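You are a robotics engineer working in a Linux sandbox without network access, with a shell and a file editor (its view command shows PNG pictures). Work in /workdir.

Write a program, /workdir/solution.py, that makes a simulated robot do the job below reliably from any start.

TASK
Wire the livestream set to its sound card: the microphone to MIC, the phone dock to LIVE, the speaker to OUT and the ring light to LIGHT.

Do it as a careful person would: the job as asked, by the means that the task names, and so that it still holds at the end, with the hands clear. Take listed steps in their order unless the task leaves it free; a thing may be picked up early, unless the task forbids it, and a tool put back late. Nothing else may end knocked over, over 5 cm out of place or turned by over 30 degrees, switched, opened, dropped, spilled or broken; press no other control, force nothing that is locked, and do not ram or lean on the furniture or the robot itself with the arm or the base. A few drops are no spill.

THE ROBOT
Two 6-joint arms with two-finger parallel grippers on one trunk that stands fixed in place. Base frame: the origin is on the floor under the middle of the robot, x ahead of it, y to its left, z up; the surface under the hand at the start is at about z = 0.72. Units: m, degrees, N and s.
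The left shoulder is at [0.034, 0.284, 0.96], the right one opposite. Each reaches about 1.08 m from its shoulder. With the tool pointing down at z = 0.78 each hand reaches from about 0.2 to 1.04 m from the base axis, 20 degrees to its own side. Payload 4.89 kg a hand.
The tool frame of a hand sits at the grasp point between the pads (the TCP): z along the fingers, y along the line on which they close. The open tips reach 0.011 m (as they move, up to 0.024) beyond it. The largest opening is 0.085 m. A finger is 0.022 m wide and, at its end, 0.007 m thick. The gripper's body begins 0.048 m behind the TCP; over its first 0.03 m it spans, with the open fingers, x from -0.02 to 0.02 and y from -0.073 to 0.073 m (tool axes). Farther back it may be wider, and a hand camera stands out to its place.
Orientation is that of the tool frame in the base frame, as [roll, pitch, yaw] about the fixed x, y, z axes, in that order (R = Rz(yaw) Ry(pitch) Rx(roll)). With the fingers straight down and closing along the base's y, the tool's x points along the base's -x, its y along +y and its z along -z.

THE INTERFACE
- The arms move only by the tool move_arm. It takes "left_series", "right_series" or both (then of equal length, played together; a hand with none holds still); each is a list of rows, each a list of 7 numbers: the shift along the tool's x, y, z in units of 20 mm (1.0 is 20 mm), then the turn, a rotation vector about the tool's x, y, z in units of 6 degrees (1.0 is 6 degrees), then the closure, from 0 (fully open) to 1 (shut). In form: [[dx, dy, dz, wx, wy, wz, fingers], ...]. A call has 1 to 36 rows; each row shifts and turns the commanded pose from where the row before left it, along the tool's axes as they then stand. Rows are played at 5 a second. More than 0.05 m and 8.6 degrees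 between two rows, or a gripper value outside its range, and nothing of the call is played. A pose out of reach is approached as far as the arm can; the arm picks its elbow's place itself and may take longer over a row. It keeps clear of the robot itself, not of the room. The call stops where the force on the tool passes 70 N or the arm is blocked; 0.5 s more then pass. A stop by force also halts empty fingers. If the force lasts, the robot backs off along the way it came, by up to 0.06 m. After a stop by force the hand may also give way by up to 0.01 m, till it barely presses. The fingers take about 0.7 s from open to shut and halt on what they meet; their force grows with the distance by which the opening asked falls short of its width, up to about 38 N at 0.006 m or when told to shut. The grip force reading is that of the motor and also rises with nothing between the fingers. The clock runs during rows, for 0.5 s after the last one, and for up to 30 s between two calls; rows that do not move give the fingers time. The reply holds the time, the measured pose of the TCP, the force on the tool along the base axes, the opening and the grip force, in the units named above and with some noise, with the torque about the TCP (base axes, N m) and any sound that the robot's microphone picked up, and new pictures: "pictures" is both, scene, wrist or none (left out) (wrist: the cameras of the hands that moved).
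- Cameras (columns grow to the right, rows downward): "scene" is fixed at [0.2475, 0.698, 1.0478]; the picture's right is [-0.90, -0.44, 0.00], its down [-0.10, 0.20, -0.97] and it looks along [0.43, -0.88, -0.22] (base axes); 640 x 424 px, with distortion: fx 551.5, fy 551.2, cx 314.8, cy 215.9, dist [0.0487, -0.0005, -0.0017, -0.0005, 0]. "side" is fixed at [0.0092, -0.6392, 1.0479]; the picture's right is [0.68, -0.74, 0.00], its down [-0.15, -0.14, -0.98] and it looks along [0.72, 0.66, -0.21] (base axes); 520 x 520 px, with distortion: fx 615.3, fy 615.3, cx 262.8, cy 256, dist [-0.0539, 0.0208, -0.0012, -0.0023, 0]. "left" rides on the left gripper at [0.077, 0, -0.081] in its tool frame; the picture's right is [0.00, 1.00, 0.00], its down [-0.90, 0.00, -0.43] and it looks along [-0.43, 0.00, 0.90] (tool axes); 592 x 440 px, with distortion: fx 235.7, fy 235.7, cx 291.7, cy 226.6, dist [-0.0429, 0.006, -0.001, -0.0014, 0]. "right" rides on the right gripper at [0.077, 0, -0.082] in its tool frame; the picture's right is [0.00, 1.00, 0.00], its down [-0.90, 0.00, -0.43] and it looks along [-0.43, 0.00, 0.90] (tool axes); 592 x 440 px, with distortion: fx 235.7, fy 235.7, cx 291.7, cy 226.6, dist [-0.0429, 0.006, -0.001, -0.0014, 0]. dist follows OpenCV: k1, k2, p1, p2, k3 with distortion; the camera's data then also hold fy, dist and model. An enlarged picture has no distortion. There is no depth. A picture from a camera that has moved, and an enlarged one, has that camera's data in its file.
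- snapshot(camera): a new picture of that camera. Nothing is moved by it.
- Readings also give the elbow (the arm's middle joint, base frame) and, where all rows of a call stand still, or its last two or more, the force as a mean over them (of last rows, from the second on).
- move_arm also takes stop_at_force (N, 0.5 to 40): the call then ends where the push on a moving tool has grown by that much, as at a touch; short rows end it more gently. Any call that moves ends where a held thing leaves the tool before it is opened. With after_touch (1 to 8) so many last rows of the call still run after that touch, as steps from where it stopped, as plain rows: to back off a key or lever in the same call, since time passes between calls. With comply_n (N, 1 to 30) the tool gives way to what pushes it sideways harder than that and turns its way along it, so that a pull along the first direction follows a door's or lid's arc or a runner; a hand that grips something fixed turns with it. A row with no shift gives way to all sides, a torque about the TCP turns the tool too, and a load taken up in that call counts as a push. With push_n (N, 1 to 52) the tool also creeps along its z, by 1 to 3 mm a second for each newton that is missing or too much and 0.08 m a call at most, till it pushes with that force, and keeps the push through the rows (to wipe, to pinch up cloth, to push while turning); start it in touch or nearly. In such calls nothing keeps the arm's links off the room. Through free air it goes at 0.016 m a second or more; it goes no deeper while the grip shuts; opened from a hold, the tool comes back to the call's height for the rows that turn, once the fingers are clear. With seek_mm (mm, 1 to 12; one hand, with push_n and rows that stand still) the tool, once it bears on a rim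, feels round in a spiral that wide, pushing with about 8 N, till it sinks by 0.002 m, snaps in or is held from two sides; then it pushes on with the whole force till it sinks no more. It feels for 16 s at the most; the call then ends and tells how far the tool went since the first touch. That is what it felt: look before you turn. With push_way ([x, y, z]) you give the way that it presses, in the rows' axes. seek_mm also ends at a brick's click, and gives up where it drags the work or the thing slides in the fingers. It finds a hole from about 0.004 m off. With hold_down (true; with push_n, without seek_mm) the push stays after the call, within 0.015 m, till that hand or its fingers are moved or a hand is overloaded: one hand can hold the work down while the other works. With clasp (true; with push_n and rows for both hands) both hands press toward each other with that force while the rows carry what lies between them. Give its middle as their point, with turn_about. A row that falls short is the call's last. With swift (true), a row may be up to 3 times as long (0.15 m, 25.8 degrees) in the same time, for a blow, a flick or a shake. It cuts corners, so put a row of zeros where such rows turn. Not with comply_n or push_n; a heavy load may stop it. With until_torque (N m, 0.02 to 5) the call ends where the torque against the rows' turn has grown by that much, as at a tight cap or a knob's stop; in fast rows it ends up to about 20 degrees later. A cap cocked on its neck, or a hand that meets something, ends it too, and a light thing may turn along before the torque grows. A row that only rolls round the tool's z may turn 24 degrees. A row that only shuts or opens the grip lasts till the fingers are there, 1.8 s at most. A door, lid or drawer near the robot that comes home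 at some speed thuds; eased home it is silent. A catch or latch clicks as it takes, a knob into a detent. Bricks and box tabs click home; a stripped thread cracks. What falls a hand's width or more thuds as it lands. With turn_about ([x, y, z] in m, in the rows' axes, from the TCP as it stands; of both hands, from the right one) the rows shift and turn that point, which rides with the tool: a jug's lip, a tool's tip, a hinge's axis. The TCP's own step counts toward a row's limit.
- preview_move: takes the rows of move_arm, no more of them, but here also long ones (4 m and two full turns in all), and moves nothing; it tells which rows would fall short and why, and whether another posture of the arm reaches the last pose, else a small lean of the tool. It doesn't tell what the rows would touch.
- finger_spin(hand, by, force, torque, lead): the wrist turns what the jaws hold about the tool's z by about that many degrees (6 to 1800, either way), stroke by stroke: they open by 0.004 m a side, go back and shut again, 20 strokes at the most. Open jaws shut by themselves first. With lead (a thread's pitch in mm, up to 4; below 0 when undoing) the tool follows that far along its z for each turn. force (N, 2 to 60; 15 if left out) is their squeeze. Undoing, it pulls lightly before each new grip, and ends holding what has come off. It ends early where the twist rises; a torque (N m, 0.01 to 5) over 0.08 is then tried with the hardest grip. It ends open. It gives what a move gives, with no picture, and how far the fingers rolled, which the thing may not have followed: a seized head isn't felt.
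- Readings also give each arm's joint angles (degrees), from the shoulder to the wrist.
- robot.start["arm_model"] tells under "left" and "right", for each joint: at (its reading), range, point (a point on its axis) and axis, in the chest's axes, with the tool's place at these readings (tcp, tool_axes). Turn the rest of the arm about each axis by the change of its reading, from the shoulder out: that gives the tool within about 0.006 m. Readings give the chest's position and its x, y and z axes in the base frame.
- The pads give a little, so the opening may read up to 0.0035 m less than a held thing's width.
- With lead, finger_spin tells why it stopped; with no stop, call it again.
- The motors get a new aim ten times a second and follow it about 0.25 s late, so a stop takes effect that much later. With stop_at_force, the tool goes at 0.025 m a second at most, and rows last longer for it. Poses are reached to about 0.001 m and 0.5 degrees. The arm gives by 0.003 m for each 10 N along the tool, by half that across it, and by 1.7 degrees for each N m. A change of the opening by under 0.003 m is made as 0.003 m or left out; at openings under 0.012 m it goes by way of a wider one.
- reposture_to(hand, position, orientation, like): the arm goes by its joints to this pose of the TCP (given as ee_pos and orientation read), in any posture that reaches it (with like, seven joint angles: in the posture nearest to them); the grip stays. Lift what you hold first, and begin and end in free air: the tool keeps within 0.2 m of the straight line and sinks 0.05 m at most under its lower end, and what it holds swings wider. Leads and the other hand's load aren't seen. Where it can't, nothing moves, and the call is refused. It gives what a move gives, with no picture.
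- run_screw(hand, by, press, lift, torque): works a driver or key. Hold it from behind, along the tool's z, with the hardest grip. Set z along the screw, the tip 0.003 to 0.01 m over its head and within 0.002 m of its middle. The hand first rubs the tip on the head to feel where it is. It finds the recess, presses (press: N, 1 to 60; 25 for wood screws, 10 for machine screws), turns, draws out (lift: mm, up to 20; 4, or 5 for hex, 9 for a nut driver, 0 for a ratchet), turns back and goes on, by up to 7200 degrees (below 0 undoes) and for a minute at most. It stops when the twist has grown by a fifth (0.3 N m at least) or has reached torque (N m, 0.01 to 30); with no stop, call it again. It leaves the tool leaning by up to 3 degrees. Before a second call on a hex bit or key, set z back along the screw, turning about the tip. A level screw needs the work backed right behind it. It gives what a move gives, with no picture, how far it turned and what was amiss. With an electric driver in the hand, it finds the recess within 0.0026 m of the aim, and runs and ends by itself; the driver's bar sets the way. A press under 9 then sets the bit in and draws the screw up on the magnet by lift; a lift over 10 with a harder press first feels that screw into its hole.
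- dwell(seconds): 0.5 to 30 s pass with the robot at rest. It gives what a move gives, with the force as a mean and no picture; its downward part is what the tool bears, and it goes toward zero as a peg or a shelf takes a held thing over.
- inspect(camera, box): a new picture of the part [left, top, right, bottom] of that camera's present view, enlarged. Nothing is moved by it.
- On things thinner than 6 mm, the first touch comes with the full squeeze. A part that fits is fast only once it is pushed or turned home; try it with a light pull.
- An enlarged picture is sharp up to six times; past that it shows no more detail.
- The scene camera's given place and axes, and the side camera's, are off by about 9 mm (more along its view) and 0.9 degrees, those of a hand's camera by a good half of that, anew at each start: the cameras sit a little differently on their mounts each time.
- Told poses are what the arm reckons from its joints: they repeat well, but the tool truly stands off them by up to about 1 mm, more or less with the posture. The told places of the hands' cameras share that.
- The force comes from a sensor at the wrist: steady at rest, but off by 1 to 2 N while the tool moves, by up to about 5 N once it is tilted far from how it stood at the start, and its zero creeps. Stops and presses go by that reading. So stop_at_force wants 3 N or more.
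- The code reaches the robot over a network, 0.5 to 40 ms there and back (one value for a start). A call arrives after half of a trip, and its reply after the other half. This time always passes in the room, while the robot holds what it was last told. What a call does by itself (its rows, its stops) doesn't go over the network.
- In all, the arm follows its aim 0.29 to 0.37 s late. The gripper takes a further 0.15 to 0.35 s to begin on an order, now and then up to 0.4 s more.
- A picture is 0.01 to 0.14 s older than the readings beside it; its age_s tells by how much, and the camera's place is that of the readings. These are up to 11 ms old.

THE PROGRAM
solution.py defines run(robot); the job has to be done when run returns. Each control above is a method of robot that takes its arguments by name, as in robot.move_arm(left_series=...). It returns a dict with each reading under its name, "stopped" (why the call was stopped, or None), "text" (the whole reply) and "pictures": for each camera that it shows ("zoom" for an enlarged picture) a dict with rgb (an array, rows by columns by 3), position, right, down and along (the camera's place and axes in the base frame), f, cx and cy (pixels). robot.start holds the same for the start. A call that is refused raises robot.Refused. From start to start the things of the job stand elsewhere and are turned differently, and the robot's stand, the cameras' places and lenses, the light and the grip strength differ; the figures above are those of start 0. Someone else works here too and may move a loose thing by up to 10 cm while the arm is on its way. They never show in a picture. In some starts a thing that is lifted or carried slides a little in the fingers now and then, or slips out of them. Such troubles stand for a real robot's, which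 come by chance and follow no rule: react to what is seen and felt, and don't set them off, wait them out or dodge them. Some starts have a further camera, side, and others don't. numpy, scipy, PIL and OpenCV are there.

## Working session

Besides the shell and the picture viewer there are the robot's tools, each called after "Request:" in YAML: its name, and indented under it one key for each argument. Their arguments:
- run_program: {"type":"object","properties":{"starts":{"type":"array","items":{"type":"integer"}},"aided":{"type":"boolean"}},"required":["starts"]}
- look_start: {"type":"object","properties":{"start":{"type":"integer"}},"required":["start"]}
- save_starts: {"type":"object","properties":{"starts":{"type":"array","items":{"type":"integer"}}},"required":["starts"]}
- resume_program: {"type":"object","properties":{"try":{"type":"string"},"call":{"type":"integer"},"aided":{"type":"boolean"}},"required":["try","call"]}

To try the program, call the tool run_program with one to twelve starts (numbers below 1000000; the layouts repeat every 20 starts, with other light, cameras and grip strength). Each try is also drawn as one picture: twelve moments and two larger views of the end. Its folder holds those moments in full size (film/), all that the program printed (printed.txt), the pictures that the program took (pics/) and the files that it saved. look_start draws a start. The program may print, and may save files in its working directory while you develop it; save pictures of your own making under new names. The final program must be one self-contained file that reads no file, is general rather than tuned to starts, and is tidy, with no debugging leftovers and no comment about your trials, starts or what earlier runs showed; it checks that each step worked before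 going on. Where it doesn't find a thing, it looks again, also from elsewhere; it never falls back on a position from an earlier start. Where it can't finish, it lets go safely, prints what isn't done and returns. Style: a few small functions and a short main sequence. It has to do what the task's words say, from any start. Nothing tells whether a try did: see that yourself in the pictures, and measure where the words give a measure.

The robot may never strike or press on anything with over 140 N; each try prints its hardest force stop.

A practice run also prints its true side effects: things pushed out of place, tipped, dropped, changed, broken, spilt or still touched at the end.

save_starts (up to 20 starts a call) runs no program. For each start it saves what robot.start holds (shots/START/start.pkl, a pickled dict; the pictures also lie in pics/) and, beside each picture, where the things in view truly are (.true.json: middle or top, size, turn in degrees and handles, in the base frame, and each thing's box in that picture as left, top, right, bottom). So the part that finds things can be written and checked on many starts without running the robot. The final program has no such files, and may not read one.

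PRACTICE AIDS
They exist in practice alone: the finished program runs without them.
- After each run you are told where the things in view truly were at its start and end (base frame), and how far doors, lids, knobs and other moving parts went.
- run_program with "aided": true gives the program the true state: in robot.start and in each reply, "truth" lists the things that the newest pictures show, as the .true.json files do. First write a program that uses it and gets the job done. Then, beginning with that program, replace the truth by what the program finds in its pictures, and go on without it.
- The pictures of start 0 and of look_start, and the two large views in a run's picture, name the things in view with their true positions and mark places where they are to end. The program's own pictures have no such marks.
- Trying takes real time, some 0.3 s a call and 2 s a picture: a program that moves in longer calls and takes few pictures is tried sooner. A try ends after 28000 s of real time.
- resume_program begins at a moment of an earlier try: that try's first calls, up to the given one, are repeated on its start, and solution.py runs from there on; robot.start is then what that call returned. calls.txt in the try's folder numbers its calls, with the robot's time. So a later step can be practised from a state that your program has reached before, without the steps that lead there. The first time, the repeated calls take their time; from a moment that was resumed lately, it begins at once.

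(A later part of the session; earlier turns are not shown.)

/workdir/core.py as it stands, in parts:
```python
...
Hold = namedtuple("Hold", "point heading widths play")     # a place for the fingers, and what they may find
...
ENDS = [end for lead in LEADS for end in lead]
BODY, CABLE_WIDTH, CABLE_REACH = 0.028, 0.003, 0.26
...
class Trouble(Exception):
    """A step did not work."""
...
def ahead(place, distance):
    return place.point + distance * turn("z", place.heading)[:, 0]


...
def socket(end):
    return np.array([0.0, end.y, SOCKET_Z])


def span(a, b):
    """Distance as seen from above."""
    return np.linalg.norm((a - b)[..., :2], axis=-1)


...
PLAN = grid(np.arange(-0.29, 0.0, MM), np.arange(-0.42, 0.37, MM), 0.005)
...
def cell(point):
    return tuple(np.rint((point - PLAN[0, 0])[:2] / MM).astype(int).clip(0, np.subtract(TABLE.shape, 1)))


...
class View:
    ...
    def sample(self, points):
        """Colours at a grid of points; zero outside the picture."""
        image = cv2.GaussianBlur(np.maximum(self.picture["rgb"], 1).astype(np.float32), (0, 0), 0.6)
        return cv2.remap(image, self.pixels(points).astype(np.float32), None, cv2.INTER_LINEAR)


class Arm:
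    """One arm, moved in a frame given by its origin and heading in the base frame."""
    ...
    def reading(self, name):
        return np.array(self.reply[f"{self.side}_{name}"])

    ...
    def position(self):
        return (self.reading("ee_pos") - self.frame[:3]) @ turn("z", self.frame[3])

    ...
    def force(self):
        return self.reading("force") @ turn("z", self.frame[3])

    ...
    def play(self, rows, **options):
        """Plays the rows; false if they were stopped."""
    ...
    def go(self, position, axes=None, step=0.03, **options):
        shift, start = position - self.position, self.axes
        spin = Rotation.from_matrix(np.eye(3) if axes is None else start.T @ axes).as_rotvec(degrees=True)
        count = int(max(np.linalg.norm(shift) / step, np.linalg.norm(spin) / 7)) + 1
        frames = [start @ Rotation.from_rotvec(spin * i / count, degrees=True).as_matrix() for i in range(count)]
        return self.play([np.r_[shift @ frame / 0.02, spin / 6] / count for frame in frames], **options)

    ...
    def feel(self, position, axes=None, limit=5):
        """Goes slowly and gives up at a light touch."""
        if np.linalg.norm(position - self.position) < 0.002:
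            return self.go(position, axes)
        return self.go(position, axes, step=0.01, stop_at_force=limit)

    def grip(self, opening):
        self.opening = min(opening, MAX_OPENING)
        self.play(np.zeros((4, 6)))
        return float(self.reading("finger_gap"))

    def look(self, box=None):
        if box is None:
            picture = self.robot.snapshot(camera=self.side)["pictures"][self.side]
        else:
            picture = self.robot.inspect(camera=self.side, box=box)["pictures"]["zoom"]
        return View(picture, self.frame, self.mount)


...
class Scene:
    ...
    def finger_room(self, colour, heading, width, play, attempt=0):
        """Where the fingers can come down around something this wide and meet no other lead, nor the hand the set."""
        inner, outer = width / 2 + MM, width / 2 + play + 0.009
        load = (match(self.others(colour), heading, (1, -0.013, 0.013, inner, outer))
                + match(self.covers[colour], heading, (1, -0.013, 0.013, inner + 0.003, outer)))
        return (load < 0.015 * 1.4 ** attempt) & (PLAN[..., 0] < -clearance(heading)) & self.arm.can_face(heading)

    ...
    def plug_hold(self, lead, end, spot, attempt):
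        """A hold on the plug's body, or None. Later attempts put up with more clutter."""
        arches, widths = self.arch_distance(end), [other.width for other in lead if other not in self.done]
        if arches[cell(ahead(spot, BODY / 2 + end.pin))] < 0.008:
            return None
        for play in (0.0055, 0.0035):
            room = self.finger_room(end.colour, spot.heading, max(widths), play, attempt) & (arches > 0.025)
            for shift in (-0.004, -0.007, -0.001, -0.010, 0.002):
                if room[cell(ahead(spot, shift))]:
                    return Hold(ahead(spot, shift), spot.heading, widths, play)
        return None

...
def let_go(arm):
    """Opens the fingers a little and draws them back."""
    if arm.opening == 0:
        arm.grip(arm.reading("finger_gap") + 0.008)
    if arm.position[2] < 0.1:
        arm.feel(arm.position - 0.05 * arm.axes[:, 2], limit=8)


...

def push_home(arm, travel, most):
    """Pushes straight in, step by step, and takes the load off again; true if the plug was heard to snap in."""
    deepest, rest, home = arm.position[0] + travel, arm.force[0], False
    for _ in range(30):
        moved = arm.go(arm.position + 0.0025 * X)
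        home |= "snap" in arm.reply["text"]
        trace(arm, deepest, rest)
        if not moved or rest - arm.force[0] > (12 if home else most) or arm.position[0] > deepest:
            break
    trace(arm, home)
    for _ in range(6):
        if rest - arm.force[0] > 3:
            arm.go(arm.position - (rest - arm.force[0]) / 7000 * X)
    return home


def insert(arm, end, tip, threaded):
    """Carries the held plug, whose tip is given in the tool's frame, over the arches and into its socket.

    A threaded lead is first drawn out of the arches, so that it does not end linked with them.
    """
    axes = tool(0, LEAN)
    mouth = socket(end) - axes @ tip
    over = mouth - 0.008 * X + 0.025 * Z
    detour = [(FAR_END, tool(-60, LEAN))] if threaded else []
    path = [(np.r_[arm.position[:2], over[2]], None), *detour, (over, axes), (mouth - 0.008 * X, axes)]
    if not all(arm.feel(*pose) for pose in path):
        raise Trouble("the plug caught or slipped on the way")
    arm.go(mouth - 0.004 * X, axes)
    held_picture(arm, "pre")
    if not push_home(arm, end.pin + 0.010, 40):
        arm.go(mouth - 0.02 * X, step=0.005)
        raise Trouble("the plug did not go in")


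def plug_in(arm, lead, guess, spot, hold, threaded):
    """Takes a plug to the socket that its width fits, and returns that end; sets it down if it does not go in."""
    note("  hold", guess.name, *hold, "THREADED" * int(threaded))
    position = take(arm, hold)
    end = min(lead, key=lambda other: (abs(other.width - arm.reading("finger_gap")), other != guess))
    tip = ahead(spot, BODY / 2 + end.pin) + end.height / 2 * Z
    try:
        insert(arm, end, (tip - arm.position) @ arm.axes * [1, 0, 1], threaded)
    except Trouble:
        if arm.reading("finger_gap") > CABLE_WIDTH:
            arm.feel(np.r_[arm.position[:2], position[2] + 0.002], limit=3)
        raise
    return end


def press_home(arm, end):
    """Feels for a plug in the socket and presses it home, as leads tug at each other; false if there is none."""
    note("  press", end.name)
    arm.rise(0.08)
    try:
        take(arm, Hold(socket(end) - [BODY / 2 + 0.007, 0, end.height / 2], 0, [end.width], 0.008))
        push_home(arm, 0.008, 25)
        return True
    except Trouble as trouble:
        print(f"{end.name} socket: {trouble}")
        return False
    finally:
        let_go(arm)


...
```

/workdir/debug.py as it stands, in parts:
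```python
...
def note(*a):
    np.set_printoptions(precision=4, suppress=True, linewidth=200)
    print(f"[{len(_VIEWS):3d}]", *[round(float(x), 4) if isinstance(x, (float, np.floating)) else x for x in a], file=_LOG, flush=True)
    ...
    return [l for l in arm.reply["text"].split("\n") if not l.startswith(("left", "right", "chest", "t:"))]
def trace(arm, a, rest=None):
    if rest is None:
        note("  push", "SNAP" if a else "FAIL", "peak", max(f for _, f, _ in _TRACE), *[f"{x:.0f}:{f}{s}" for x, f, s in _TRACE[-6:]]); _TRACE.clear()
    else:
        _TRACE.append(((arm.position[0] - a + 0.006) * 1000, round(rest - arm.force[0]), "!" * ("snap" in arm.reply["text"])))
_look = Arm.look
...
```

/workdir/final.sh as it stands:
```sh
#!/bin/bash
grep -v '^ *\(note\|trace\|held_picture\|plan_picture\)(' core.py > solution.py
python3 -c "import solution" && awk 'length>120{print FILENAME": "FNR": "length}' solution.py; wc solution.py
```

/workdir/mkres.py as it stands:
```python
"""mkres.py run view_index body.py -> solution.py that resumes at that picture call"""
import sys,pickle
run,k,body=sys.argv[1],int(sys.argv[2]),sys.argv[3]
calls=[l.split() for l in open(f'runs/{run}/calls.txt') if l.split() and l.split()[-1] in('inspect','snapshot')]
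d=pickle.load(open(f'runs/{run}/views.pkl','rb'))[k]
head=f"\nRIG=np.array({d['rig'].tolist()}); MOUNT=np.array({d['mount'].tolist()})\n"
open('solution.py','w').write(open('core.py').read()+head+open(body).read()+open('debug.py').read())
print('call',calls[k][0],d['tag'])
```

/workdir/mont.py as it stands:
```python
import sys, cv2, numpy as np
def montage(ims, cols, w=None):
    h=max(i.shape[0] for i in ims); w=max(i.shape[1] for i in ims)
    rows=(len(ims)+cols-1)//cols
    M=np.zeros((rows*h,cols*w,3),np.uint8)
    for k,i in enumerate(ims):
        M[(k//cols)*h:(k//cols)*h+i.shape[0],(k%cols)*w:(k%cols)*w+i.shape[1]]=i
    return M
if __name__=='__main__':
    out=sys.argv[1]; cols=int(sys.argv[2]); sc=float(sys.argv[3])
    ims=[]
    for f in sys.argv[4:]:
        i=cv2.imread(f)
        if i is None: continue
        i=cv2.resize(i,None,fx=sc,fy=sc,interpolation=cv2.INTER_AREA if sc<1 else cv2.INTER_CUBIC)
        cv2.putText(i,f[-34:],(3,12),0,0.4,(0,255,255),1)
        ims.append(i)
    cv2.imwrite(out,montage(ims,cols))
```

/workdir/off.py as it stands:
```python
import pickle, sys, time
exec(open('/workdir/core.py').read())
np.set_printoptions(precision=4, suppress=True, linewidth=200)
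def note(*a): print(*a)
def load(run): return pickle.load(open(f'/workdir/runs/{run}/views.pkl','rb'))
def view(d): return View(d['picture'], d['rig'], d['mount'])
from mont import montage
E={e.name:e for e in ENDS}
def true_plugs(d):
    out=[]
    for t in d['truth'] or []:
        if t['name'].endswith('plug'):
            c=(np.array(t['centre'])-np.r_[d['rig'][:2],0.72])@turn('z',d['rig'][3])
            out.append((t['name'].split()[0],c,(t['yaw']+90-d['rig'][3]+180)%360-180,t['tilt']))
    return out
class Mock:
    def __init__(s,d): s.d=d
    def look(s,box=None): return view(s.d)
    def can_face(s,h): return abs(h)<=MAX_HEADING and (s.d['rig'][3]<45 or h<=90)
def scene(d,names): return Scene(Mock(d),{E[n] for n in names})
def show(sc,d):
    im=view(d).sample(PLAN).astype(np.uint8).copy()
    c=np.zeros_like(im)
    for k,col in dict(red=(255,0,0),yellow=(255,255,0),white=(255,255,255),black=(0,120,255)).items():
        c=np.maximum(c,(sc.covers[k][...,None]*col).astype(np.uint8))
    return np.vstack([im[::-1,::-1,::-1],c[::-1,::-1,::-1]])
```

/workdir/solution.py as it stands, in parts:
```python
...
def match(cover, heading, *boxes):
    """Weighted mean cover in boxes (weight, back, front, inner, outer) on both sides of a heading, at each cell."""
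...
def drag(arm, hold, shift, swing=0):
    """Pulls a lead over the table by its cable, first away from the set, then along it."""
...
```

Request:
resume_program:
  try: "runs/027_start6505"
  call: 42
  aided: true

```text
start 6505: the program ran to its end; ended at 93 s after 37 calls; force stops 0; side effects: none; picture: runs/032_start6505/film.png
truly, at the start (base frame, m): red lead middle [0.562, 0.256, 0.723]; red plug middle [0.671, 0.248, 0.727], turned -119.0 degrees; red plug middle [0.626, 0.168, 0.727], turned -119.0 degrees; white lead middle [0.507, 0.011, 0.722]; white plug middle [0.545, 0.093, 0.725], turned -62.0 degrees; white plug middle [0.622, 0.008, 0.725], turned -72.0 degrees; yellow lead middle [0.539, 0.014, 0.724]; yellow plug middle [0.647, 0.043, 0.726], turned -96.0 degrees; yellow plug middle [0.611, -0.04, 0.726], turned -91.0 degrees; black lead middle [0.618, -0.315, 0.723]; black plug middle [0.688, -0.244, 0.725], turned -73.0 degrees; black plug middle [0.716, -0.332, 0.726], turned -72.0 degrees; shadow drum middle [0.62, -0.455, 0.759], turned -90.0 degrees; sweets tray leaflet middle [0.934, -0.45, 0.853], turned 90.0 degrees; electric candle middle [0.575, -0.54, 0.762], turned -90.0 degrees; green lantern roof middle [0.755, -0.555, 0.741], turned -90.0 degrees
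truly, at the end (base frame, m): red lead middle [0.626, 0.118, 0.733]; red plug middle [0.671, 0.244, 0.728], turned -43.0 degrees; red plug middle [0.742, 0.062, 0.756], turned -90.0 degrees; white lead middle [0.507, 0.011, 0.722]; white plug middle [0.545, 0.093, 0.725], turned -62.0 degrees; white plug middle [0.622, 0.008, 0.725], turned -72.0 degrees; yellow lead middle [0.539, 0.014, 0.724]; yellow plug middle [0.647, 0.043, 0.726], turned -96.0 degrees; yellow plug middle [0.611, -0.04, 0.726], turned -91.0 degrees; black lead middle [0.618, -0.315, 0.723]; black plug middle [0.688, -0.244, 0.725], turned -73.0 degrees; black plug middle [0.716, -0.332, 0.726], turned -72.0 degrees; phin leaflet middle [0.934, -0.01, 0.853], turned 90.0 degrees
```

```bash
cd /workdir && cp final_v6.py solution.py; cat runs/$(ls runs | tail -1)/log.txt | cut -c1-130; python3 - <<'EOF'
import glob,re,numpy as np,collections
P=collections.defaultdict(list)
for f in sorted(glob.glob('runs/0*/log.txt')):
    n=int(f[5:8])
    if n<14 or n in (18,19,21,22,24,25) or n>27: continue
    last=None
    for l in open(f):
        m=re.match(r'\[ *(\d+)\]\s+hold (ring light|\w+)',l)
        if m: last=m.group(2)
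        if 'push SNAP' in l and last:
            T=re.findall(r'(-?\d+):(-?\d+)(!?)',l); k=[t[2] for t in T].index('!') if '!' in [t[2] for t in T] else 0
            if k: P[last].append((max(int(t[1]) for t in T[:k]),int(T[k][0])))
            last=None
for k,v in P.items():
    v=np.array(v); print(k,len(v),'force before snap',np.percentile(v[:,0],[0,50,90,100]),'snap at',np.percentile(v[:,1],[0,50,90,100]))
EOF
```

```text
[  1] push  tool [-36.9  72.2  56.2] plug [-12.  71.  36.] 91 -91.0 F [-8.9 -3.2  0.2] gap 0.0147 40.1
[  2] push  tool [-36.2  72.2  56.1] plug [-11.  71.  36.] 90 -91.0 F [-12.2  -3.6  -0.2] gap 0.0147 40.4
[  3] push  tool [-35.2  72.4  56.3] plug [-10.  71.  36.] 90 -91.0 F [-17.9  -4.1   0.5] gap 0.0147 39.7
[  4] twist tool [-33.   72.1  56.3] plug [-8. 71. 36.] 91 -90.0 F [-9.4 -2.  -0.6] gap 0.0147 39.7
[  5] push  tool [-32.8  72.2  56.5] plug [-8. 71. 36.] 90 -91.0 F [-16.7  -3.8   2.1] gap 0.0147 39.8
[  6] twist tool [-30.1  72.1  56.5] plug [-6. 71. 36.] 90 -90.0 F [-8.8 -1.5  0.7] gap 0.0147 39.5
[  7] push  tool [-30.   72.1  56.5] plug [-6. 71. 36.] 90 -91.0 F [-15.8  -3.2   3.1] gap 0.0147 39.9
[  8] twist tool [-28.1  72.   56.7] plug [-4. 71. 36.] 90 -90.0 F [-9.5 -2.7  1. ] gap 0.0147 40.3
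[  9] push  tool [-28.   72.   56.8] plug [-4. 71. 36.] 90 -91.0 F [-16.4  -3.7   2. ] gap 0.0147 39.9
[ 10] twist tool [-25.3  72.1  57. ] plug [-2. 71. 36.] 90 -91.0 F [-10.5  -2.5  -1.3] gap 0.0147 39.5
[ 11] push  tool [-25.2  72.1  57. ] plug [-2. 71. 36.] 90 -91.0 F [-17.2  -3.7   1.6] gap 0.0147 39.7
[ 12] twistsnap tool [-23.   72.   57.2] plug [-0. 71. 36.] 90 -90.0 F [-11.3  -3.6   0. ] gap 0.0147 39.6
[ 13] VERDICT r:LOOSE[-71 253   8] r:MIC(-0,-0) w:LOOSE[-197  102    5] w:LOOSE[-120   17    5] y:LOOSE[-95  52   6] y:LOOSE[-131 
MIC 27 force before snap [ 9.  14.  21.4 34. ] snap at [-1.   1.   2.4  6. ]
microphone 27 force before snap [12.  17.  21.4 26. ] snap at [-1.  1.  2.  3.]
dock 27 force before snap [ 9.  15.  19.2 23. ] snap at [-1.  3.  4.  4.]
LIVE 27 force before snap [ 8.  15.  18.4 22. ] snap at [0.  3.  4.4 5. ]
speaker 26 force before snap [ 9.  14.  20.5 27. ] snap at [-2.  0.  1.  8.]
OUT 27 force before snap [ 9. 15. 19. 21.] snap at [-2.  1.  2.  3.]
LIGHT 26 force before snap [10.  15.  18.5 23. ] snap at [-3.  0.  1.  1.]
ring light 27 force before snap [ 8.  14.  20.4 22. ] snap at [-2.  0.  2.  3.]
```

```bash
cd /workdir && for f in runs/01[567]*/log.txt runs/02[37]*/log.txt; do grep -A3 "hold dock\|hold LIVE\|hold LIGHT" $f | grep "push SNAP" | grep -E ":2[0-9] " | sed "s|^|$f |; s/runs.//; s/.log.txt//"; done; grep "push" runs/027_start6505/log.txt runs/027_start21212/log.txt -h | cut -c1-80 | tail -28
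```

```text
015_start28 [ 43]   push SNAP peak 21 -5:5 -4:8 -3:12 -1:16 -1:21 2:21!
015_start31 [ 44]   push SNAP peak 20 -8:4 -7:7 -6:13 -4:15 -3:20 1:17!
016_start22 [ 23]   push SNAP peak 21 -5:3 -4:7 -3:12 -2:15 -1:21 2:19!
016_start23 [ 34]   push SNAP peak 23 -8:5 -7:10 -6:13 -4:17 -4:23 -1:18!
016_start48 [ 23]   push SNAP peak 23 -3:4 -2:8 -0:11 1:15 1:23 4:20!
023_start66 [ 24]   push SNAP peak 22 -2:3 -1:9 -1:15 1:16 2:22 5:21!
023_start71 [ 41]   push SNAP peak 23 -8:4 -7:8 -5:11 -4:16 -4:23 1:18!
[ 36]   push SNAP peak 18 -9:4 -8:6 -7:11 -5:15 -2:12! -1:18
[ 39]   push SNAP peak 16 -7:5 -5:7 -4:11 -3:15 -1:16 2:16!
[ 42]   push SNAP peak 21 -5:5 -4:10 -3:13 -2:17 -1:21 3:18!
[ 45]   push SNAP peak 16 -8:4 -7:8 -6:13 -4:16 -1:13 1:15!
[ 45]   push FAIL peak 24 -2:15 -2:21 0:23 3:23 6:23 8:24
[ 45]   push FAIL peak 26 -2:6 -2:15 -2:21 -1:26
[ 45]   push FAIL peak 26 -2:6 -2:13 -2:21 -1:26
[ 45]   push FAIL peak 27 -2:7 -2:13 -2:23 -1:27
[ 45]   push FAIL peak 26 -2:8 -2:14 -2:20 0:23 2:25 4:26
[ 45]   push FAIL peak 25 -2:7 -2:14 -2:20 -1:25
[ 45]   push FAIL peak 28 -2:9 -2:16 -2:22 -2:28
[ 45]   push FAIL peak 25 -2:6 -1:13 -1:18 -0:25
[ 15]   push SNAP peak 22 -8:18 -7:22 -3:18 -1:18 1:19 3:21!
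[ 18]   push SNAP peak 14 -10:10 -9:13 -6:12 -3:12 -1:11 1:14!
[ 23]   push SNAP peak 15 -6:0 -5:2 -3:6 -2:10 -1:15 3:12!
[ 26]   push SNAP peak 18 -5:3 -3:7 -2:11 -1:14 1:18 4:16!
[ 29]   push SNAP peak 20 -8:7 -6:6 -5:11 -3:16 -3:20 0:18!
[ 32]   push SNAP peak 13 -7:5 -4:4 -3:8 -2:11 0:13 3:13!
[ 35]   push SNAP peak 16 -8:3 -7:7 -6:12 -5:15 -2:14 0:16!
[ 38]   push SNAP peak 15 -7:1 -5:3 -4:6 -2:9 0:10! 1:15
[ 38]   push FAIL peak 28 -2:6 -2:15 -2:22 -1:28
[ 38]   push FAIL peak 27 -2:6 -2:13 -2:21 -1:27
[ 38]   push FAIL peak 28 -2:7 -2:12 -2:21 -1:28
[ 38]   push FAIL peak 28 -2:9 -2:16 -2:23 -1:28
[ 38]   push FAIL peak 26 -2:5 -2:16 -1:20 -1:25 1:26
[ 38]   push FAIL peak 27 -2:7 -2:12 -2:19 -1:25 1:27
[ 38]   push FAIL peak 28 -2:7 -2:17 -2:23 -1:28
[ 38]   push FAIL peak 28 -2:6 -2:15 -2:23 -1:28
```

```bash
cd /workdir && grep -B3 "^\[ 24\]   push" runs/023_start66/log.txt | cut -c1-80; cat > body.py <<'EOF'

def run(robot):
    arm = Arm(robot, "right"); arm.frame, arm.mount, arm.opening = RIG, MOUNT, 0
    end = min(ENDS, key=lambda e: abs(e.y - arm.position[1]))
    x0 = arm.position[0]; rest = arm.force
    def state(tag): note(tag, "snap" in arm.reply["text"], (arm.position * 1e3).round(1), arm.force.round(1), arm.reading("finger_gap"))
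    while arm.position[0] < x0 + end.pin + 0.01:
        ok = arm.go(arm.position + 0.0025 * X); state("push")
        snap = "snap" in arm.reply["text"]
        if not snap and rest[0] - arm.force[0] > 14:
            spin = np.r_[0, 0, 0, Z @ arm.axes / 4]
            arm.play(np.outer([1, 1, -1, -1, -1, -1, 1, 1], spin), turn_about=((socket(end) - arm.position) @ arm.axes).tolist())
            state("wiggle"); snap = "snap" in arm.reply["text"]
        if not ok or snap: break
    let_go(arm); arm.look()
EOF
python3 mkres.py 023_start66 23 body.py
```

```text
[ 23]   sees {'LIVE': ([-0.086, -0.074], -65, 0.74)}
[ 23]   hold LIVE [-0.0877 -0.0704  0.    ] -65 [0.014] 0.0055 
[ 23]   took 0.014 [0.0002 0.0001 0.001 ] [-0.9     0.3999  0.3   ]
[ 24]   push SNAP peak 22 -2:3 -1:9 -1:15 1:16 2:22 5:21!
call 148 pre
```

Request:
resume_program:
  try: "runs/023_start66"
  call: 148
  aided: true

```text
start 66: the program ran to its end; ended at 219 s after 14 calls; force stops 0; side effects: none; picture: runs/033_start66/film.png
truly, at the start (base frame, m): red lead middle [0.586, 0.27, 0.723]; red plug middle [0.695, 0.278, 0.727], turned -111.0 degrees; red plug middle [0.662, 0.192, 0.727], turned -111.0 degrees; white lead middle [0.567, -0.056, 0.724]; white plug middle [0.652, -0.005, 0.725], turned -87.0 degrees; white plug middle [0.657, -0.097, 0.725], turned -88.0 degrees; yellow lead middle [0.545, -0.05, 0.726]; yellow plug middle [0.615, -0.045, 0.726], turned 112.0 degrees; yellow plug middle [0.619, -0.104, 0.732], turned 36.0 degrees; black lead middle [0.513, -0.186, 0.723]; black plug middle [0.607, -0.19, 0.725], turned -126.0 degrees; black plug middle [0.568, -0.277, 0.726], turned -124.0 degrees; shadow drum middle [0.62, -0.455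, 0.759], turned -90.0 degrees; electric candle middle [0.575, -0.54, 0.762], turned -90.0 degrees; phin leaflet middle [0.934, -0.01, 0.853], turned 90.0 degrees
truly, at the end (base frame, m): red lead middle [0.655, 0.151, 0.745]; red plug middle [0.743, 0.24, 0.756], turned -90.0 degrees; red plug middle [0.742, 0.062, 0.756], turned -90.0 degrees; white lead middle [0.645, 0.085, 0.747]; white plug middle [0.731, 0.142, 0.756], turned -90.0 degrees; white plug middle [0.73, 0.026, 0.756], turned -90.0 degrees; yellow lead middle [0.597, 0.029, 0.734]; yellow plug middle [0.651, -0.021, 0.726], turned 77.0 degrees; yellow plug middle [0.641, -0.048, 0.727], turned 4.0 degrees; black lead middle [0.513, -0.186, 0.723]; black plug middle [0.607, -0.19, 0.725], turned -126.0 degrees; black plug middle [0.568, -0.277, 0.726], turned -124.0 degrees; phin leaflet middle [0.934, -0.01, 0.853], turned 90.0 degrees
```

```bash
cd /workdir && cp final_v6.py solution.py; cat runs/$(ls runs | tail -1)/log.txt | cut -c1-130
```

```text
[  0] push False [-33.1  35.9  58.6] [-0.4  0.8 -0.4] 0.014
[  0] push False [-30.9  36.5  58.7] [-0.6  0.7 -0.4] 0.014
[  0] push False [-28.5  36.1  58.6] [-0.9  1.4 -0.8] 0.014
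[  0] push False [-27.3  36.5  58.7] [-4.   0.7  0.6] 0.014
[  0] push False [-26.5  36.6  58.8] [-9.1 -0.1  1.2] 0.014
[  0] push False [-26.3  36.7  58.9] [-16.   -2.1   2.7] 0.014
[  0] wiggle False [-25.3  36.3  59. ] [-13.   -1.3   2.2] 0.014
[  0] push False [-25.1  36.4  59.1] [-19.   -2.6   3.7] 0.014
[  0] wiggle True [-21.7  35.7  59. ] [-10.7  -1.9   2.4] 0.014
[  2] VERDICT r:microphone(0,0) r:MIC(-1,0) w:dock(-12,0) w:LIVE(-13,0) y:LOOSE[-92 -11   6] y:LOOSE[-102  -38    7] b:LOOSE[-136 
```

```bash
cd /workdir && python3 - <<'EOF'
s=open('core.py').read()
def rep(a,b):
    global s
    assert s.count(a)==1,a
    s=s.replace(a,b)
rep('''def push_home(arm, travel, most):''','''def wiggle(arm, end):
    """Twists a round plug to and fro, or rocks a flat one, so that it creeps in before it slides in the grip."""
    axis = X if end.width == end.height else Z / 4
    rows = np.outer([1, 1, -1, -1, -1, -1, 1, 1], np.r_[0, 0, 0, axis @ arm.axes])
    return arm.play(rows, turn_about=((socket(end) - arm.position) @ arm.axes).tolist())


def push_home(arm, end, travel, most, stiff=np.inf):''')
rep('''        trace(arm, deepest, rest)
''','''        trace(arm, deepest, rest)
        if moved and not home and rest - arm.force[0] > stiff:
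            moved = wiggle(arm, end)
            home = "snap" in arm.reply["text"]
            trace(arm, deepest, rest, "w")
''')
rep('''push_home(arm, end.pin + 0.010, 40)''','''push_home(arm, end, end.pin + 0.010, most=40, stiff=14)''')
rep('''push_home(arm, 0.008, 25)''','''push_home(arm, end, 0.008, most=25)''')
open('core.py','w').write(s)
d=open('debug.py').read()
d=d.replace("def trace(arm, a, rest=None):","def trace(arm, a, rest=None, w=''):").replace('''"!" * ("snap" in arm.reply["text"])''','''w + "!" * ("snap" in arm.reply["text"])''')
open('debug.py','w').write(d)
exec(open('off.py').read())
ims=[]
for run,ks in (('031_start21212',(23,24,82,83)),('031_start64',(71,170))):
    V=load(run)
    for k in ks:
        im=view(V[k]).sample(PLAN)[::-1,::-1,::-1].astype(np.uint8)[:230,100:700].copy()
        cv2.putText(im,f"{run[9:]}:{k}",(5,220),0,0.7,(0,0,255),2); ims.append(im)
        print(run,k,[(n,(c*1e3).round().tolist(),round(h),t) for n,c,h,t in true_plugs(V[k]) if n in('black','white') and abs(c[2]-.036)>.0015])
cv2.imwrite('v/m.png',montage(ims,2))
EOF
```

```text
031_start21212 23 [('white', [-17.0, 151.0, 31.0], 5, 109), ('white', [-33.0, -5.0, 5.0], -31, 90), ('black', [-160.0, -156.0, 5.0], 12, 90), ('black', [-141.0, -246.0, 6.0], 12, 90)]
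031_start21212 24 [('white', [-17.0, 151.0, 31.0], 5, 109), ('white', [-33.0, -5.0, 5.0], -31, 90), ('black', [-160.0, -156.0, 5.0], 12, 90), ('black', [-141.0, -246.0, 6.0], 12, 90)]
031_start21212 82 [('white', [-16.0, 151.0, 32.0], 4, 103), ('white', [-14.0, 38.0, 32.0], -7, 104), ('black', [-29.0, -74.0, 6.0], 37, 85)]
031_start21212 83 [('white', [-16.0, 151.0, 32.0], 4, 103), ('white', [-14.0, 38.0, 32.0], -7, 104), ('black', [-29.0, -74.0, 6.0], 37, 85)]
031_start64 71 [('black', [-15.0, -73.0, 31.0], 5, 105), ('black', [-100.0, -259.0, 6.0], -62, 90)]
031_start64 170 [('black', [-28.0, -83.0, 7.0], 32, 80)]
```

View /workdir/v/m.png

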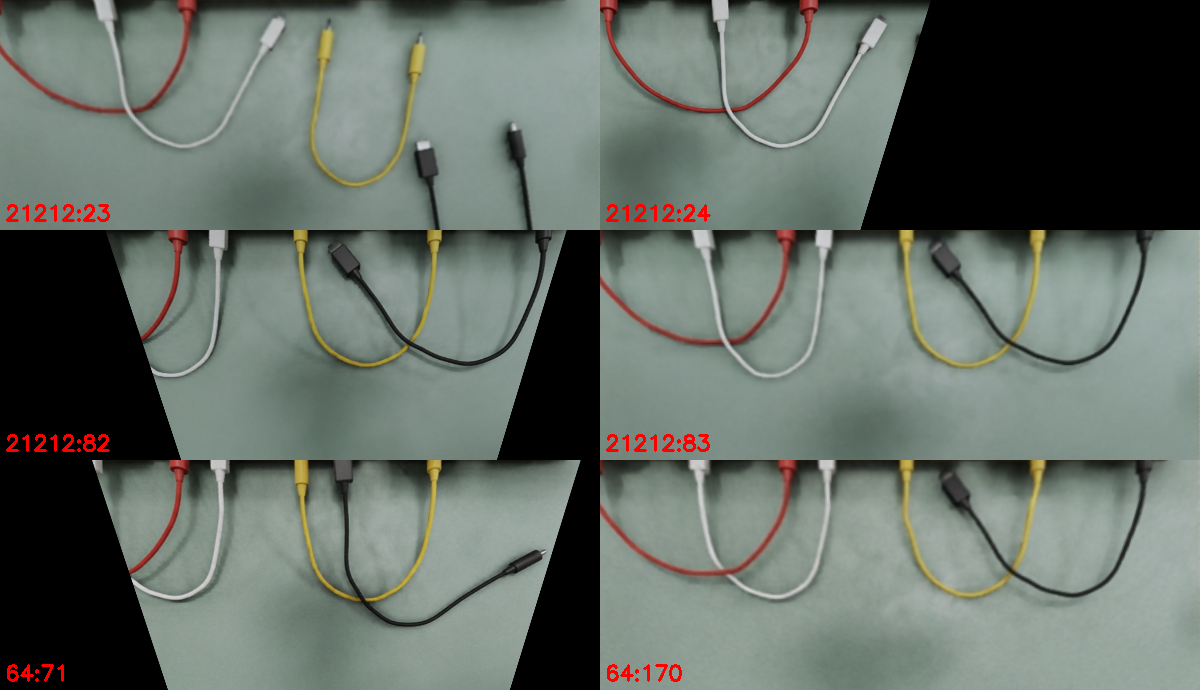

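```bash
cd /workdir && python3 - <<'EOF'
s=open('core.py').read()
def rep(a,b):
    global s
    assert s.count(a)==1,a
    s=s.replace(a,b)
rep('''        """A hold on the plug's body, or None. Later attempts put up with more clutter."""''',
    '''        """A hold on the plug's body, or None. Later attempts allow more clutter, and a skew that closing takes out."""''')
rep('''        for play in (0.0055, 0.0035):
            room = self.finger_room(end.colour, spot.heading, max(widths), play, attempt) & (arches > 0.025)
            for shift in (-0.004, -0.007, -0.001, -0.010, 0.002):
                if room[cell(ahead(spot, shift))]:
                    return Hold(ahead(spot, shift), spot.heading, widths, play)
''','''        for skew, play in product((0, 12, 24) if attempt >= 3 else (0,), (0.0055, 0.0035)):
            heading, extra = spot.heading - skew * np.sign(spot.heading), BODY * np.sin(np.radians(skew))
            room = self.finger_room(end.colour, heading, max(widths) + extra, play, attempt) & (arches > 0.025)
            for shift in (-0.004, -0.007, -0.001, -0.010, 0.002):
                if room[cell(ahead(spot, shift))]:
                    return Hold(ahead(spot, shift), heading, widths, play + extra / 2)
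''')
rep('''        arm.go(mouth - 0.02 * X, step=0.005)
        raise Trouble("the plug did not go in")
''','''        raise Trouble("the plug did not go in")


def set_down(arm, end, height):
    """Draws the held plug clear of the set and lowers it to the table."""
    arm.go(np.minimum(arm.position, [-0.045 - end.pin, np.inf, np.inf]), step=0.005)
    arm.feel(np.r_[arm.position[:2], height + 0.002], limit=3)
''')
rep('''            arm.feel(np.r_[arm.position[:2], position[2] + 0.002], limit=3)
''','''            set_down(arm, end, position[2])
''')
rep('''    tip = ahead(spot, BODY / 2 + end.pin) + end.height / 2 * Z
''','''    tip = ahead(hold, span(hold.point, ahead(spot, BODY / 2 + end.pin))) + end.height / 2 * Z
''')
open('core.py','w').write(s)
EOF
cat > faults.py <<'EOF'


# ---- injected faults
_push = push_home; _COUNT = {}
def push_home(arm, end, travel, most, stiff=np.inf):
    _COUNT[end] = _COUNT.get(end, 0) + 1
    if most == 40 and _COUNT[end] == 1:
        hang = (ENDS.index(end) + int(arm.frame[1] < -0.03 or arm.frame[3] > 45)) % 2
        note("  FAULT", "hang" if hang else "drop")
        if hang: _push(arm, end, travel, 7)
        arm.grip(0.03); let_go(arm); arm.grip(0)
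        return False
    return _push(arm, end, travel, most, stiff)
def print(*a, _print=print, **k):
    if "file" in k or "lugged in" in str(a[0]): _print(*a, **k)
EOF
./final.sh; cat core.py faults.py debug.py > solution.py; python3 -c "import solution"
```

```text
  637  3839 29833 solution.py
```

Request:
run_program:
  starts: [21212,64,79,6505]
  aided: true

```text
start 21212: the program ran to its end; ended at 2161 s after 1520 calls; force stops 1, the hardest at 85 N; side effects: none; picture: runs/034_start21212/film.png
truly, at the start (base frame, m): red lead middle [0.577, 0.244, 0.723]; red plug middle [0.683, 0.269, 0.727], turned -102.0 degrees; red plug middle [0.665, 0.178, 0.727], turned -102.0 degrees; white lead middle [0.617, 0.011, 0.723]; white plug middle [0.698, 0.067, 0.725], turned -83.0 degrees; white plug middle [0.709, -0.024, 0.725], turned -83.0 degrees; yellow lead middle [0.604, -0.098, 0.723]; yellow plug middle [0.701, -0.067, 0.726], turned -99.0 degrees; yellow plug middle [0.687, -0.158, 0.726], turned -99.0 degrees; black lead middle [0.505, -0.229, 0.723]; black plug middle [0.582, -0.166, 0.725], turned -78.0 degrees; black plug middle [0.601, -0.256, 0.726], turned -78.0 degrees; shadow drum middle [0.62, -0.455, 0.759], turned -90.0 degrees; phin leaflet middle [0.934, -0.01, 0.853], turned 90.0 degrees; sweets tray leaflet middle [0.934, -0.45, 0.853], turned 90.0 degrees; electric candle middle [0.575, -0.54, 0.762], turned -90.0 degrees
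truly, at the end (base frame, m): red lead middle [0.655, 0.154, 0.753]; red plug middle [0.743, 0.24, 0.756], turned -89.0 degrees; red plug middle [0.743, 0.062, 0.756], turned -90.0 degrees; white lead middle [0.646, 0.038, 0.743]; white plug middle [0.671, -0.043, 0.728], turned -157.0 degrees; white plug middle [0.731, 0.026, 0.756], turned -90.0 degrees; yellow lead middle [0.647, -0.107, 0.742]; yellow plug middle [0.735, -0.046, 0.756], turned -90.0 degrees; yellow plug middle [0.735, -0.165, 0.756], turned -90.0 degrees; black lead middle [0.656, -0.173, 0.747]; black plug middle [0.732, -0.082, 0.756], turned -90.0 degrees; black plug middle [0.732, -0.262, 0.755], turned -90.0 degrees; phin leaflet middle [0.934, -0.01, 0.853], turned 90.0 degrees
Not plugged in: dock

start 64: the program ran to its end; ended at 1051 s after 731 calls; force stops 0; side effects: none; picture: runs/034_start64/film.png
truly, at the start (base frame, m): red lead middle [0.524, 0.223, 0.723]; red plug middle [0.63, 0.25, 0.727], turned -101.0 degrees; red plug middle [0.612, 0.16, 0.727], turned -101.0 degrees; white lead middle [0.528, 0.084, 0.723]; white plug middle [0.625, 0.102, 0.725], turned -108.0 degrees; white plug middle [0.597, 0.014, 0.725], turned -108.0 degrees; yellow lead middle [0.532, -0.126, 0.723]; yellow plug middle [0.614, -0.066, 0.726], turned -81.0 degrees; yellow plug middle [0.629, -0.157, 0.726], turned -81.0 degrees; black lead middle [0.485, -0.297, 0.723]; black plug middle [0.567, -0.241, 0.725], turned -83.0 degrees; black plug middle [0.578, -0.332, 0.726], turned -83.0 degrees; shadow drum middle [0.57, -0.505, 0.759], turned -90.0 degrees; phin leaflet middle [0.884, -0.06, 0.853], turned 90.0 degrees; electric candle middle [0.525,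 -0.59, 0.762], turned -90.0 degrees
truly, at the end (base frame, m): red lead middle [0.605, 0.101, 0.747]; red plug middle [0.693, 0.19, 0.756], turned -90.0 degrees; red plug middle [0.693, 0.012, 0.756], turned -90.0 degrees; white lead middle [0.597, 0.034, 0.743]; white plug middle [0.681, 0.092, 0.756], turned -90.0 degrees; white plug middle [0.681, -0.024, 0.756], turned -90.0 degrees; yellow lead middle [0.597, -0.156, 0.743]; yellow plug middle [0.685, -0.096, 0.756], turned -90.0 degrees; yellow plug middle [0.685, -0.215, 0.756], turned -90.0 degrees; black lead middle [0.605, -0.221, 0.747]; black plug middle [0.682, -0.132, 0.756], turned -90.0 degrees; black plug middle [0.683, -0.312, 0.756], turned -90.0 degrees; phin leaflet middle [0.884, -0.06, 0.853], turned 90.0 degrees
All four leads are plugged in.

start 79: the program ran to its end; ended at 1078 s after 762 calls; force stops 0; side effects: none; picture: runs/034_start79/film.png
truly, at the start (base frame, m): red lead middle [0.399, -0.203, 0.723]; red plug middle [0.363, -0.1, 0.727], turned -6.0 degrees; red plug middle [0.454, -0.109, 0.727], turned -6.0 degrees; white lead middle [0.558, -0.168, 0.723]; white plug middle [0.522, -0.076, 0.725], turned -7.0 degrees; white plug middle [0.613, -0.087, 0.725], turned -7.0 degrees; yellow lead middle [0.677, -0.096, 0.723]; yellow plug middle [0.62, -0.012, 0.726], turned 8.0 degrees; yellow plug middle [0.711, 0.001, 0.726], turned 8.0 degrees; black lead middle [0.838, -0.141, 0.723]; black plug middle [0.771, -0.067, 0.725], turned 14.0 degrees; black plug middle [0.861, -0.044, 0.726], turned 14.0 degrees; phin leaflet middle [0.61, 0.235, 0.853], turned -180.0 degrees; red phin cup middle [0.735, 0.415, 0.75], turned -180.0 degrees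; small coffee glass middle [0.83, 0.387, 0.759], turned -180.0 degrees; gold phin cup middle [0.455, 0.405, 0.75], turned -180.0 degrees
truly, at the end (base frame, m): red lead middle [0.449, -0.044, 0.745]; red plug middle [0.36, 0.043, 0.756], turned 0.0 degrees; red plug middle [0.538, 0.043, 0.756], turned 0.0 degrees; white lead middle [0.516, -0.053, 0.744]; white plug middle [0.458, 0.031, 0.756], turned 0.0 degrees; white plug middle [0.574, 0.031, 0.756], turned 0.0 degrees; yellow lead middle [0.706, -0.053, 0.743]; yellow plug middle [0.646, 0.035, 0.756], turned 0.0 degrees; yellow plug middle [0.765, 0.035, 0.756], turned 0.0 degrees; black lead middle [0.772, -0.045, 0.748]; black plug middle [0.682, 0.033, 0.756], turned 1.0 degrees; black plug middle [0.862, 0.033, 0.756], turned 0.0 degrees; phin leaflet middle [0.61, 0.235, 0.853], turned -180.0 degrees; blue phin lid middle [0.34, 0.39, 0.737], turned -180.0 degrees; gold phin cup middle [0.455, 0.405, 0.75], turned -180.0 degrees
All four leads are plugged in.

start 6505: the program ran to its end; ended at 1776 s after 1186 calls; force stops 0; side effects: none; picture: runs/034_start6505/film.png
truly, at the start (base frame, m): red lead middle [0.562, 0.256, 0.723]; red plug middle [0.671, 0.248, 0.727], turned -119.0 degrees; red plug middle [0.626, 0.168, 0.727], turned -119.0 degrees; white lead middle [0.507, 0.011, 0.722]; white plug middle [0.545, 0.093, 0.725], turned -62.0 degrees; white plug middle [0.622, 0.008, 0.725], turned -72.0 degrees; yellow lead middle [0.539, 0.014, 0.724]; yellow plug middle [0.647, 0.043, 0.726], turned -96.0 degrees; yellow plug middle [0.611, -0.04, 0.726], turned -91.0 degrees; black lead middle [0.618, -0.315, 0.723]; black plug middle [0.688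, -0.244, 0.725], turned -73.0 degrees; black plug middle [0.716, -0.332, 0.726], turned -72.0 degrees; shadow drum middle [0.62, -0.455, 0.759], turned -90.0 degrees; sweets tray leaflet middle [0.934, -0.45, 0.853], turned 90.0 degrees; electric candle middle [0.575, -0.54, 0.762], turned -90.0 degrees; green lantern roof middle [0.755, -0.555, 0.741], turned -90.0 degrees
truly, at the end (base frame, m): red lead middle [0.655, 0.151, 0.745]; red plug middle [0.743, 0.24, 0.756], turned -90.0 degrees; red plug middle [0.743, 0.062, 0.756], turned -90.0 degrees; white lead middle [0.647, 0.078, 0.747]; white plug middle [0.731, 0.142, 0.756], turned -90.0 degrees; white plug middle [0.731, 0.026, 0.756], turned -90.0 degrees; yellow lead middle [0.7, -0.076, 0.746]; yellow plug middle [0.735, -0.165, 0.756], turned -90.0 degrees; yellow plug middle [0.735, -0.046, 0.756], turned -90.0 degrees; black lead middle [0.656, -0.171, 0.746]; black plug middle [0.732, -0.082, 0.756], turned -90.0 degrees; black plug middle [0.733, -0.262, 0.755], turned -90.0 degrees; phin leaflet middle [0.934, -0.01, 0.853], turned 90.0 degrees
All four leads are plugged in.
```

```bash
cd /workdir && cp final_v6.py solution.py; cat > brief.sh <<'EOF'
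#!/bin/bash
grep -v "sees\|took\|calibrated\|  press \|stop in call" runs/$1/log.txt | sed -E 's/^\[ *([0-9]+)\] +hold ([a-zA-Z ]+) \[ *([-0-9.]+)[^]]*\] (-?[0-9.]+).*/|\1 \2 \3 \4/; s/^\[ *([0-9]+)\] +drag.*/|\1 drag/; s/^\[[ 0-9]*\] +//; s/push SNAP peak ([0-9]+).*/SNAP\1/; s/push FAIL peak ([0-9]+).*/p\1/; s/TROUBLE the plug did not go in//' | tr '\n' ' '; echo
EOF
chmod +x brief.sh; for r in $(ls runs | tail -4); do echo == $r; ./brief.sh $r | cut -c1-2200; done
```

```text
== 034_start21212
|14 MIC -0.0939 -10 FAULT drop  |17 MIC -0.0409 -10 p32  |20 MIC -0.095 -15 p42  |24 drag |26 MIC -0.074 0 p34  |29 MIC -0.056 0 p27  |32 MIC -0.055 5 p25  |36 drag |38 MIC -0.137 0 SNAP18 |41 microphone -0.0923 35 FAULT hang p9  TROUBLE the plug was gone at a closer look TROUBLE the plug was gone at a closer look |48 dock -0.0509 10 FAULT drop  |51 dock -0.0311 15 p42  |54 dock -0.051 5 p40  |58 drag TROUBLE the lead caught while it was dragged |60 dock -0.066 5 SNAP16 TROUBLE the plug was gone at a closer look TROUBLE the plug was gone at a closer look |67 drag TROUBLE something is in the fingers' way TROUBLE the plug was gone at a closer look TROUBLE the plug was gone at a closer look |74 drag TROUBLE the lead caught while it was dragged |76 LIVE -0.0695 -30 FAULT hang p11  |79 speaker -0.063 0 FAULT drop  |82 speaker -0.041 5 SNAP21 |85 OUT -0.048 5 FAULT hang p8  |88 OUT -0.028 0 TROUBLE the plug caught or slipped on the way |90 drag |92 OUT -0.1333 55 SNAP14 |95 LIGHT -0.1679 10 FAULT drop  |98 LIGHT -0.03 0 SNAP16 |101 ring light -0.1337 -65 FAULT hang p8  TROUBLE the plug was gone at a closer look |106 drag TROUBLE the lead caught while it was dragged call 869 ['heard: thud'] TROUBLE no place to drag the plug to |110 drag |112 drag TROUBLE the plug was gone at a closer look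 |116 drag TROUBLE the plug was gone at a closer look TROUBLE the plug was gone at a closer look p30 p14 p30 p13 p26 p26 p30 TROUBLE the plug was gone at a closer look TROUBLE the plug was gone at a closer look TROUBLE the plug was gone at a closer look TROUBLE no place to drag the plug to TROUBLE the plug was gone at a closer look TROUBLE the plug was gone at a closer look TROUBLE no place to drag the plug to TROUBLE the plug was gone at a closer look TROUBLE the plug was gone at a closer look TROUBLE no place to drag the plug to TROUBLE the plug was gone at a closer look TROUBLE the plug was gone at a closer look p27 p26 p28 p27 p26 p30 TROUBLE no free stretch of cable TROUBLE no free stretch of cable |150 drag TROUBLE the lead caught while it was dragged call 1230 ['heard: pop'] |152 drag |154 drag |156 LIVE -0.125 0 TROUBLE something is in the fingers' way |158 LIVE -0.125 0 TROUBL
== 034_start64
|14 MIC -0.0969 -10 FAULT hang p9  |17 MIC -0.028 0 TROUBLE the plug caught or slipped on the way |19 MIC -0.0639 -15 SNAP18 |22 microphone -0.0906 50 FAULT drop  |25 drag |27 microphone -0.1507 65 SNAP19 |30 dock -0.0699 -15 FAULT hang p8  |34 LIVE -0.0916 -25 FAULT drop  |38 LIVE -0.028 -5 SNAP17 TROUBLE the plug was gone at a closer look TROUBLE no place to drag the plug to TROUBLE the plug was gone at a closer look TROUBLE the plug was gone at a closer look TROUBLE no place to drag the plug to |51 dock -0.0279 10 TROUBLE the plug caught or slipped on the way |53 dock -0.0319 10 SNAP17 |56 speaker -0.0729 10 FAULT hang p10  |59 speaker -0.028 0 TROUBLE the plug caught or slipped on the way |61 speaker -0.04 5 SNAP19 |64 OUT -0.0833 35 FAULT drop  |67 drag |69 OUT -0.1216 50 SNAP24 |72 LIGHT -0.133 5 FAULT hang p9  |75 LIGHT -0.028 5 TROUBLE the plug caught or slipped on the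 way |77 LIGHT -0.042 5 SNAP21 |80 ring light -0.1107 -65 FAULT drop  |83 drag |85 ring light -0.1193 -55 SNAP15 p27 p29 p27 p28 p26 p25 p28 p28 VERDICT r:microphone(1,0) r:MIC(1,0) w:dock(-11,0) w:LIVE(-11,0) y:OUT(-7,0) y:speaker(-7,0) b:LIGHT(-10,0) b:ring light(-9,0) 
== 034_start6505
|14 MIC -0.1315 -30 FAULT drop  |17 MIC -0.0469 -10 SNAP18 |20 microphone -0.0818 45 FAULT hang p8  TROUBLE the plug was gone at a closer look |25 drag TROUBLE the lead caught while it was dragged TROUBLE the plug was gone at a closer look TROUBLE the plug was gone at a closer look |31 drag TROUBLE the lead caught while it was dragged TROUBLE the plug was gone at a closer look TROUBLE the plug was gone at a closer look |37 drag TROUBLE the lead caught while it was dragged TROUBLE the plug was gone at a closer look |41 dock -0.2025 30 FAULT drop  |44 dock -0.033 -5 SNAP18 |47 LIVE -0.1038 -45 FAULT hang p9  |50 LIVE -0.028 -5 TROUBLE the plug caught or slipped on the way |52 drag |54 LIVE -0.1116 -25 SNAP37 |57 OUT -0.0825 -75 FAULT hang p10  |60 speaker -0.028 -5 TROUBLE the plug caught or slipped on the way call 362 ['heard: thud'] |62 speaker -0.067 -55 FAULT drop  TROUBLE no place to drag the plug to |68 speaker -0.0493 -31 SNAP19 |71 OUT -0.2334 -131 TROUBLE the plug caught or slipped on the way |73 OUT -0.0549 1 p47  |76 drag |78 OUT -0.1257 65 p30  |81 OUT -0.07 5 p32  |84 OUT -0.0629 10 p31  |87 drag |89 ring light -0.0328 20 FAULT hang p10  |92 LIGHT -0.0503 -35 FAULT drop  |96 drag |98 LIGHT -0.093 60 SNAP20 TROUBLE the plug was gone at a closer look |103 drag |105 ring light -0.0761 30 p31  |108 ring light -0.0615 -30 SNAP18 p27 p20 p27 p27 p26 p29 p26 |111 drag |113 drag |115 drag |117 drag |119 OUT -0.1426 110 SNAP17 p27 SNAP15 p27 p28 p27 p26 p28 p27 VERDICT r:microphone(1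,-0) r:MIC(1,-0) w:dock(-11,-0) w:LIVE(-11,-0) y:speaker(-8,-0) y:OUT(-8,-0) b:LIGHT(-11,-0) b:ring light(-10,-0) 
== 034_start79
|15 MIC -0.17 -5 FAULT hang p9  |18 MIC -0.028 0 TROUBLE the plug caught or slipped on the way |20 MIC -0.07 0 SNAP21 |23 microphone -0.1424 70 FAULT drop  |26 drag |28 microphone -0.1407 65 SNAP20 |31 dock -0.123 -5 FAULT hang p13  |35 LIVE -0.1233 -55 FAULT drop  |39 LIVE -0.028 -5 TROUBLE something is in the fingers' way |42 drag TROUBLE the lead caught while it was dragged |44 dock -0.028 5 SNAP16 |47 LIVE -0.0389 -10 TROUBLE something is in the fingers' way |49 LIVE -0.0379 -10 TROUBLE something is in the fingers' way |51 drag |53 LIVE -0.1258 -45 SNAP19 |56 speaker -0.0499 10 FAULT hang p9  |60 OUT -0.0615 30 FAULT drop  |63 speaker -0.031 0 TROUBLE the plug caught or slipped on the way |66 drag |68 speaker -0.044 -5 SNAP15 |71 OUT -0.0359 10 SNAP19 |74 LIGHT -0.1169 15 FAULT hang p9  |78 ring light -0.0786 -50 FAULT drop  |82 ring light -0.0415 -30 SNAP13 |85 LIGHT -0.028 5 TROUBLE the plug caught or slipped on the way TROUBLE no place to drag the plug to |89 LIGHT -0.0554 40 SNAP18 p25 p28 p26 p29 p25 p26 p26 p24 VERDICT r:microphone(1,-0) r:MIC(1,-0) w:dock(-11,-0) w:LIVE(-11,-0) y:OUT(-7,-0) y:speaker(-7,-0) b:LIGHT(-9,1) b:ring light(-9,-0) 
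```

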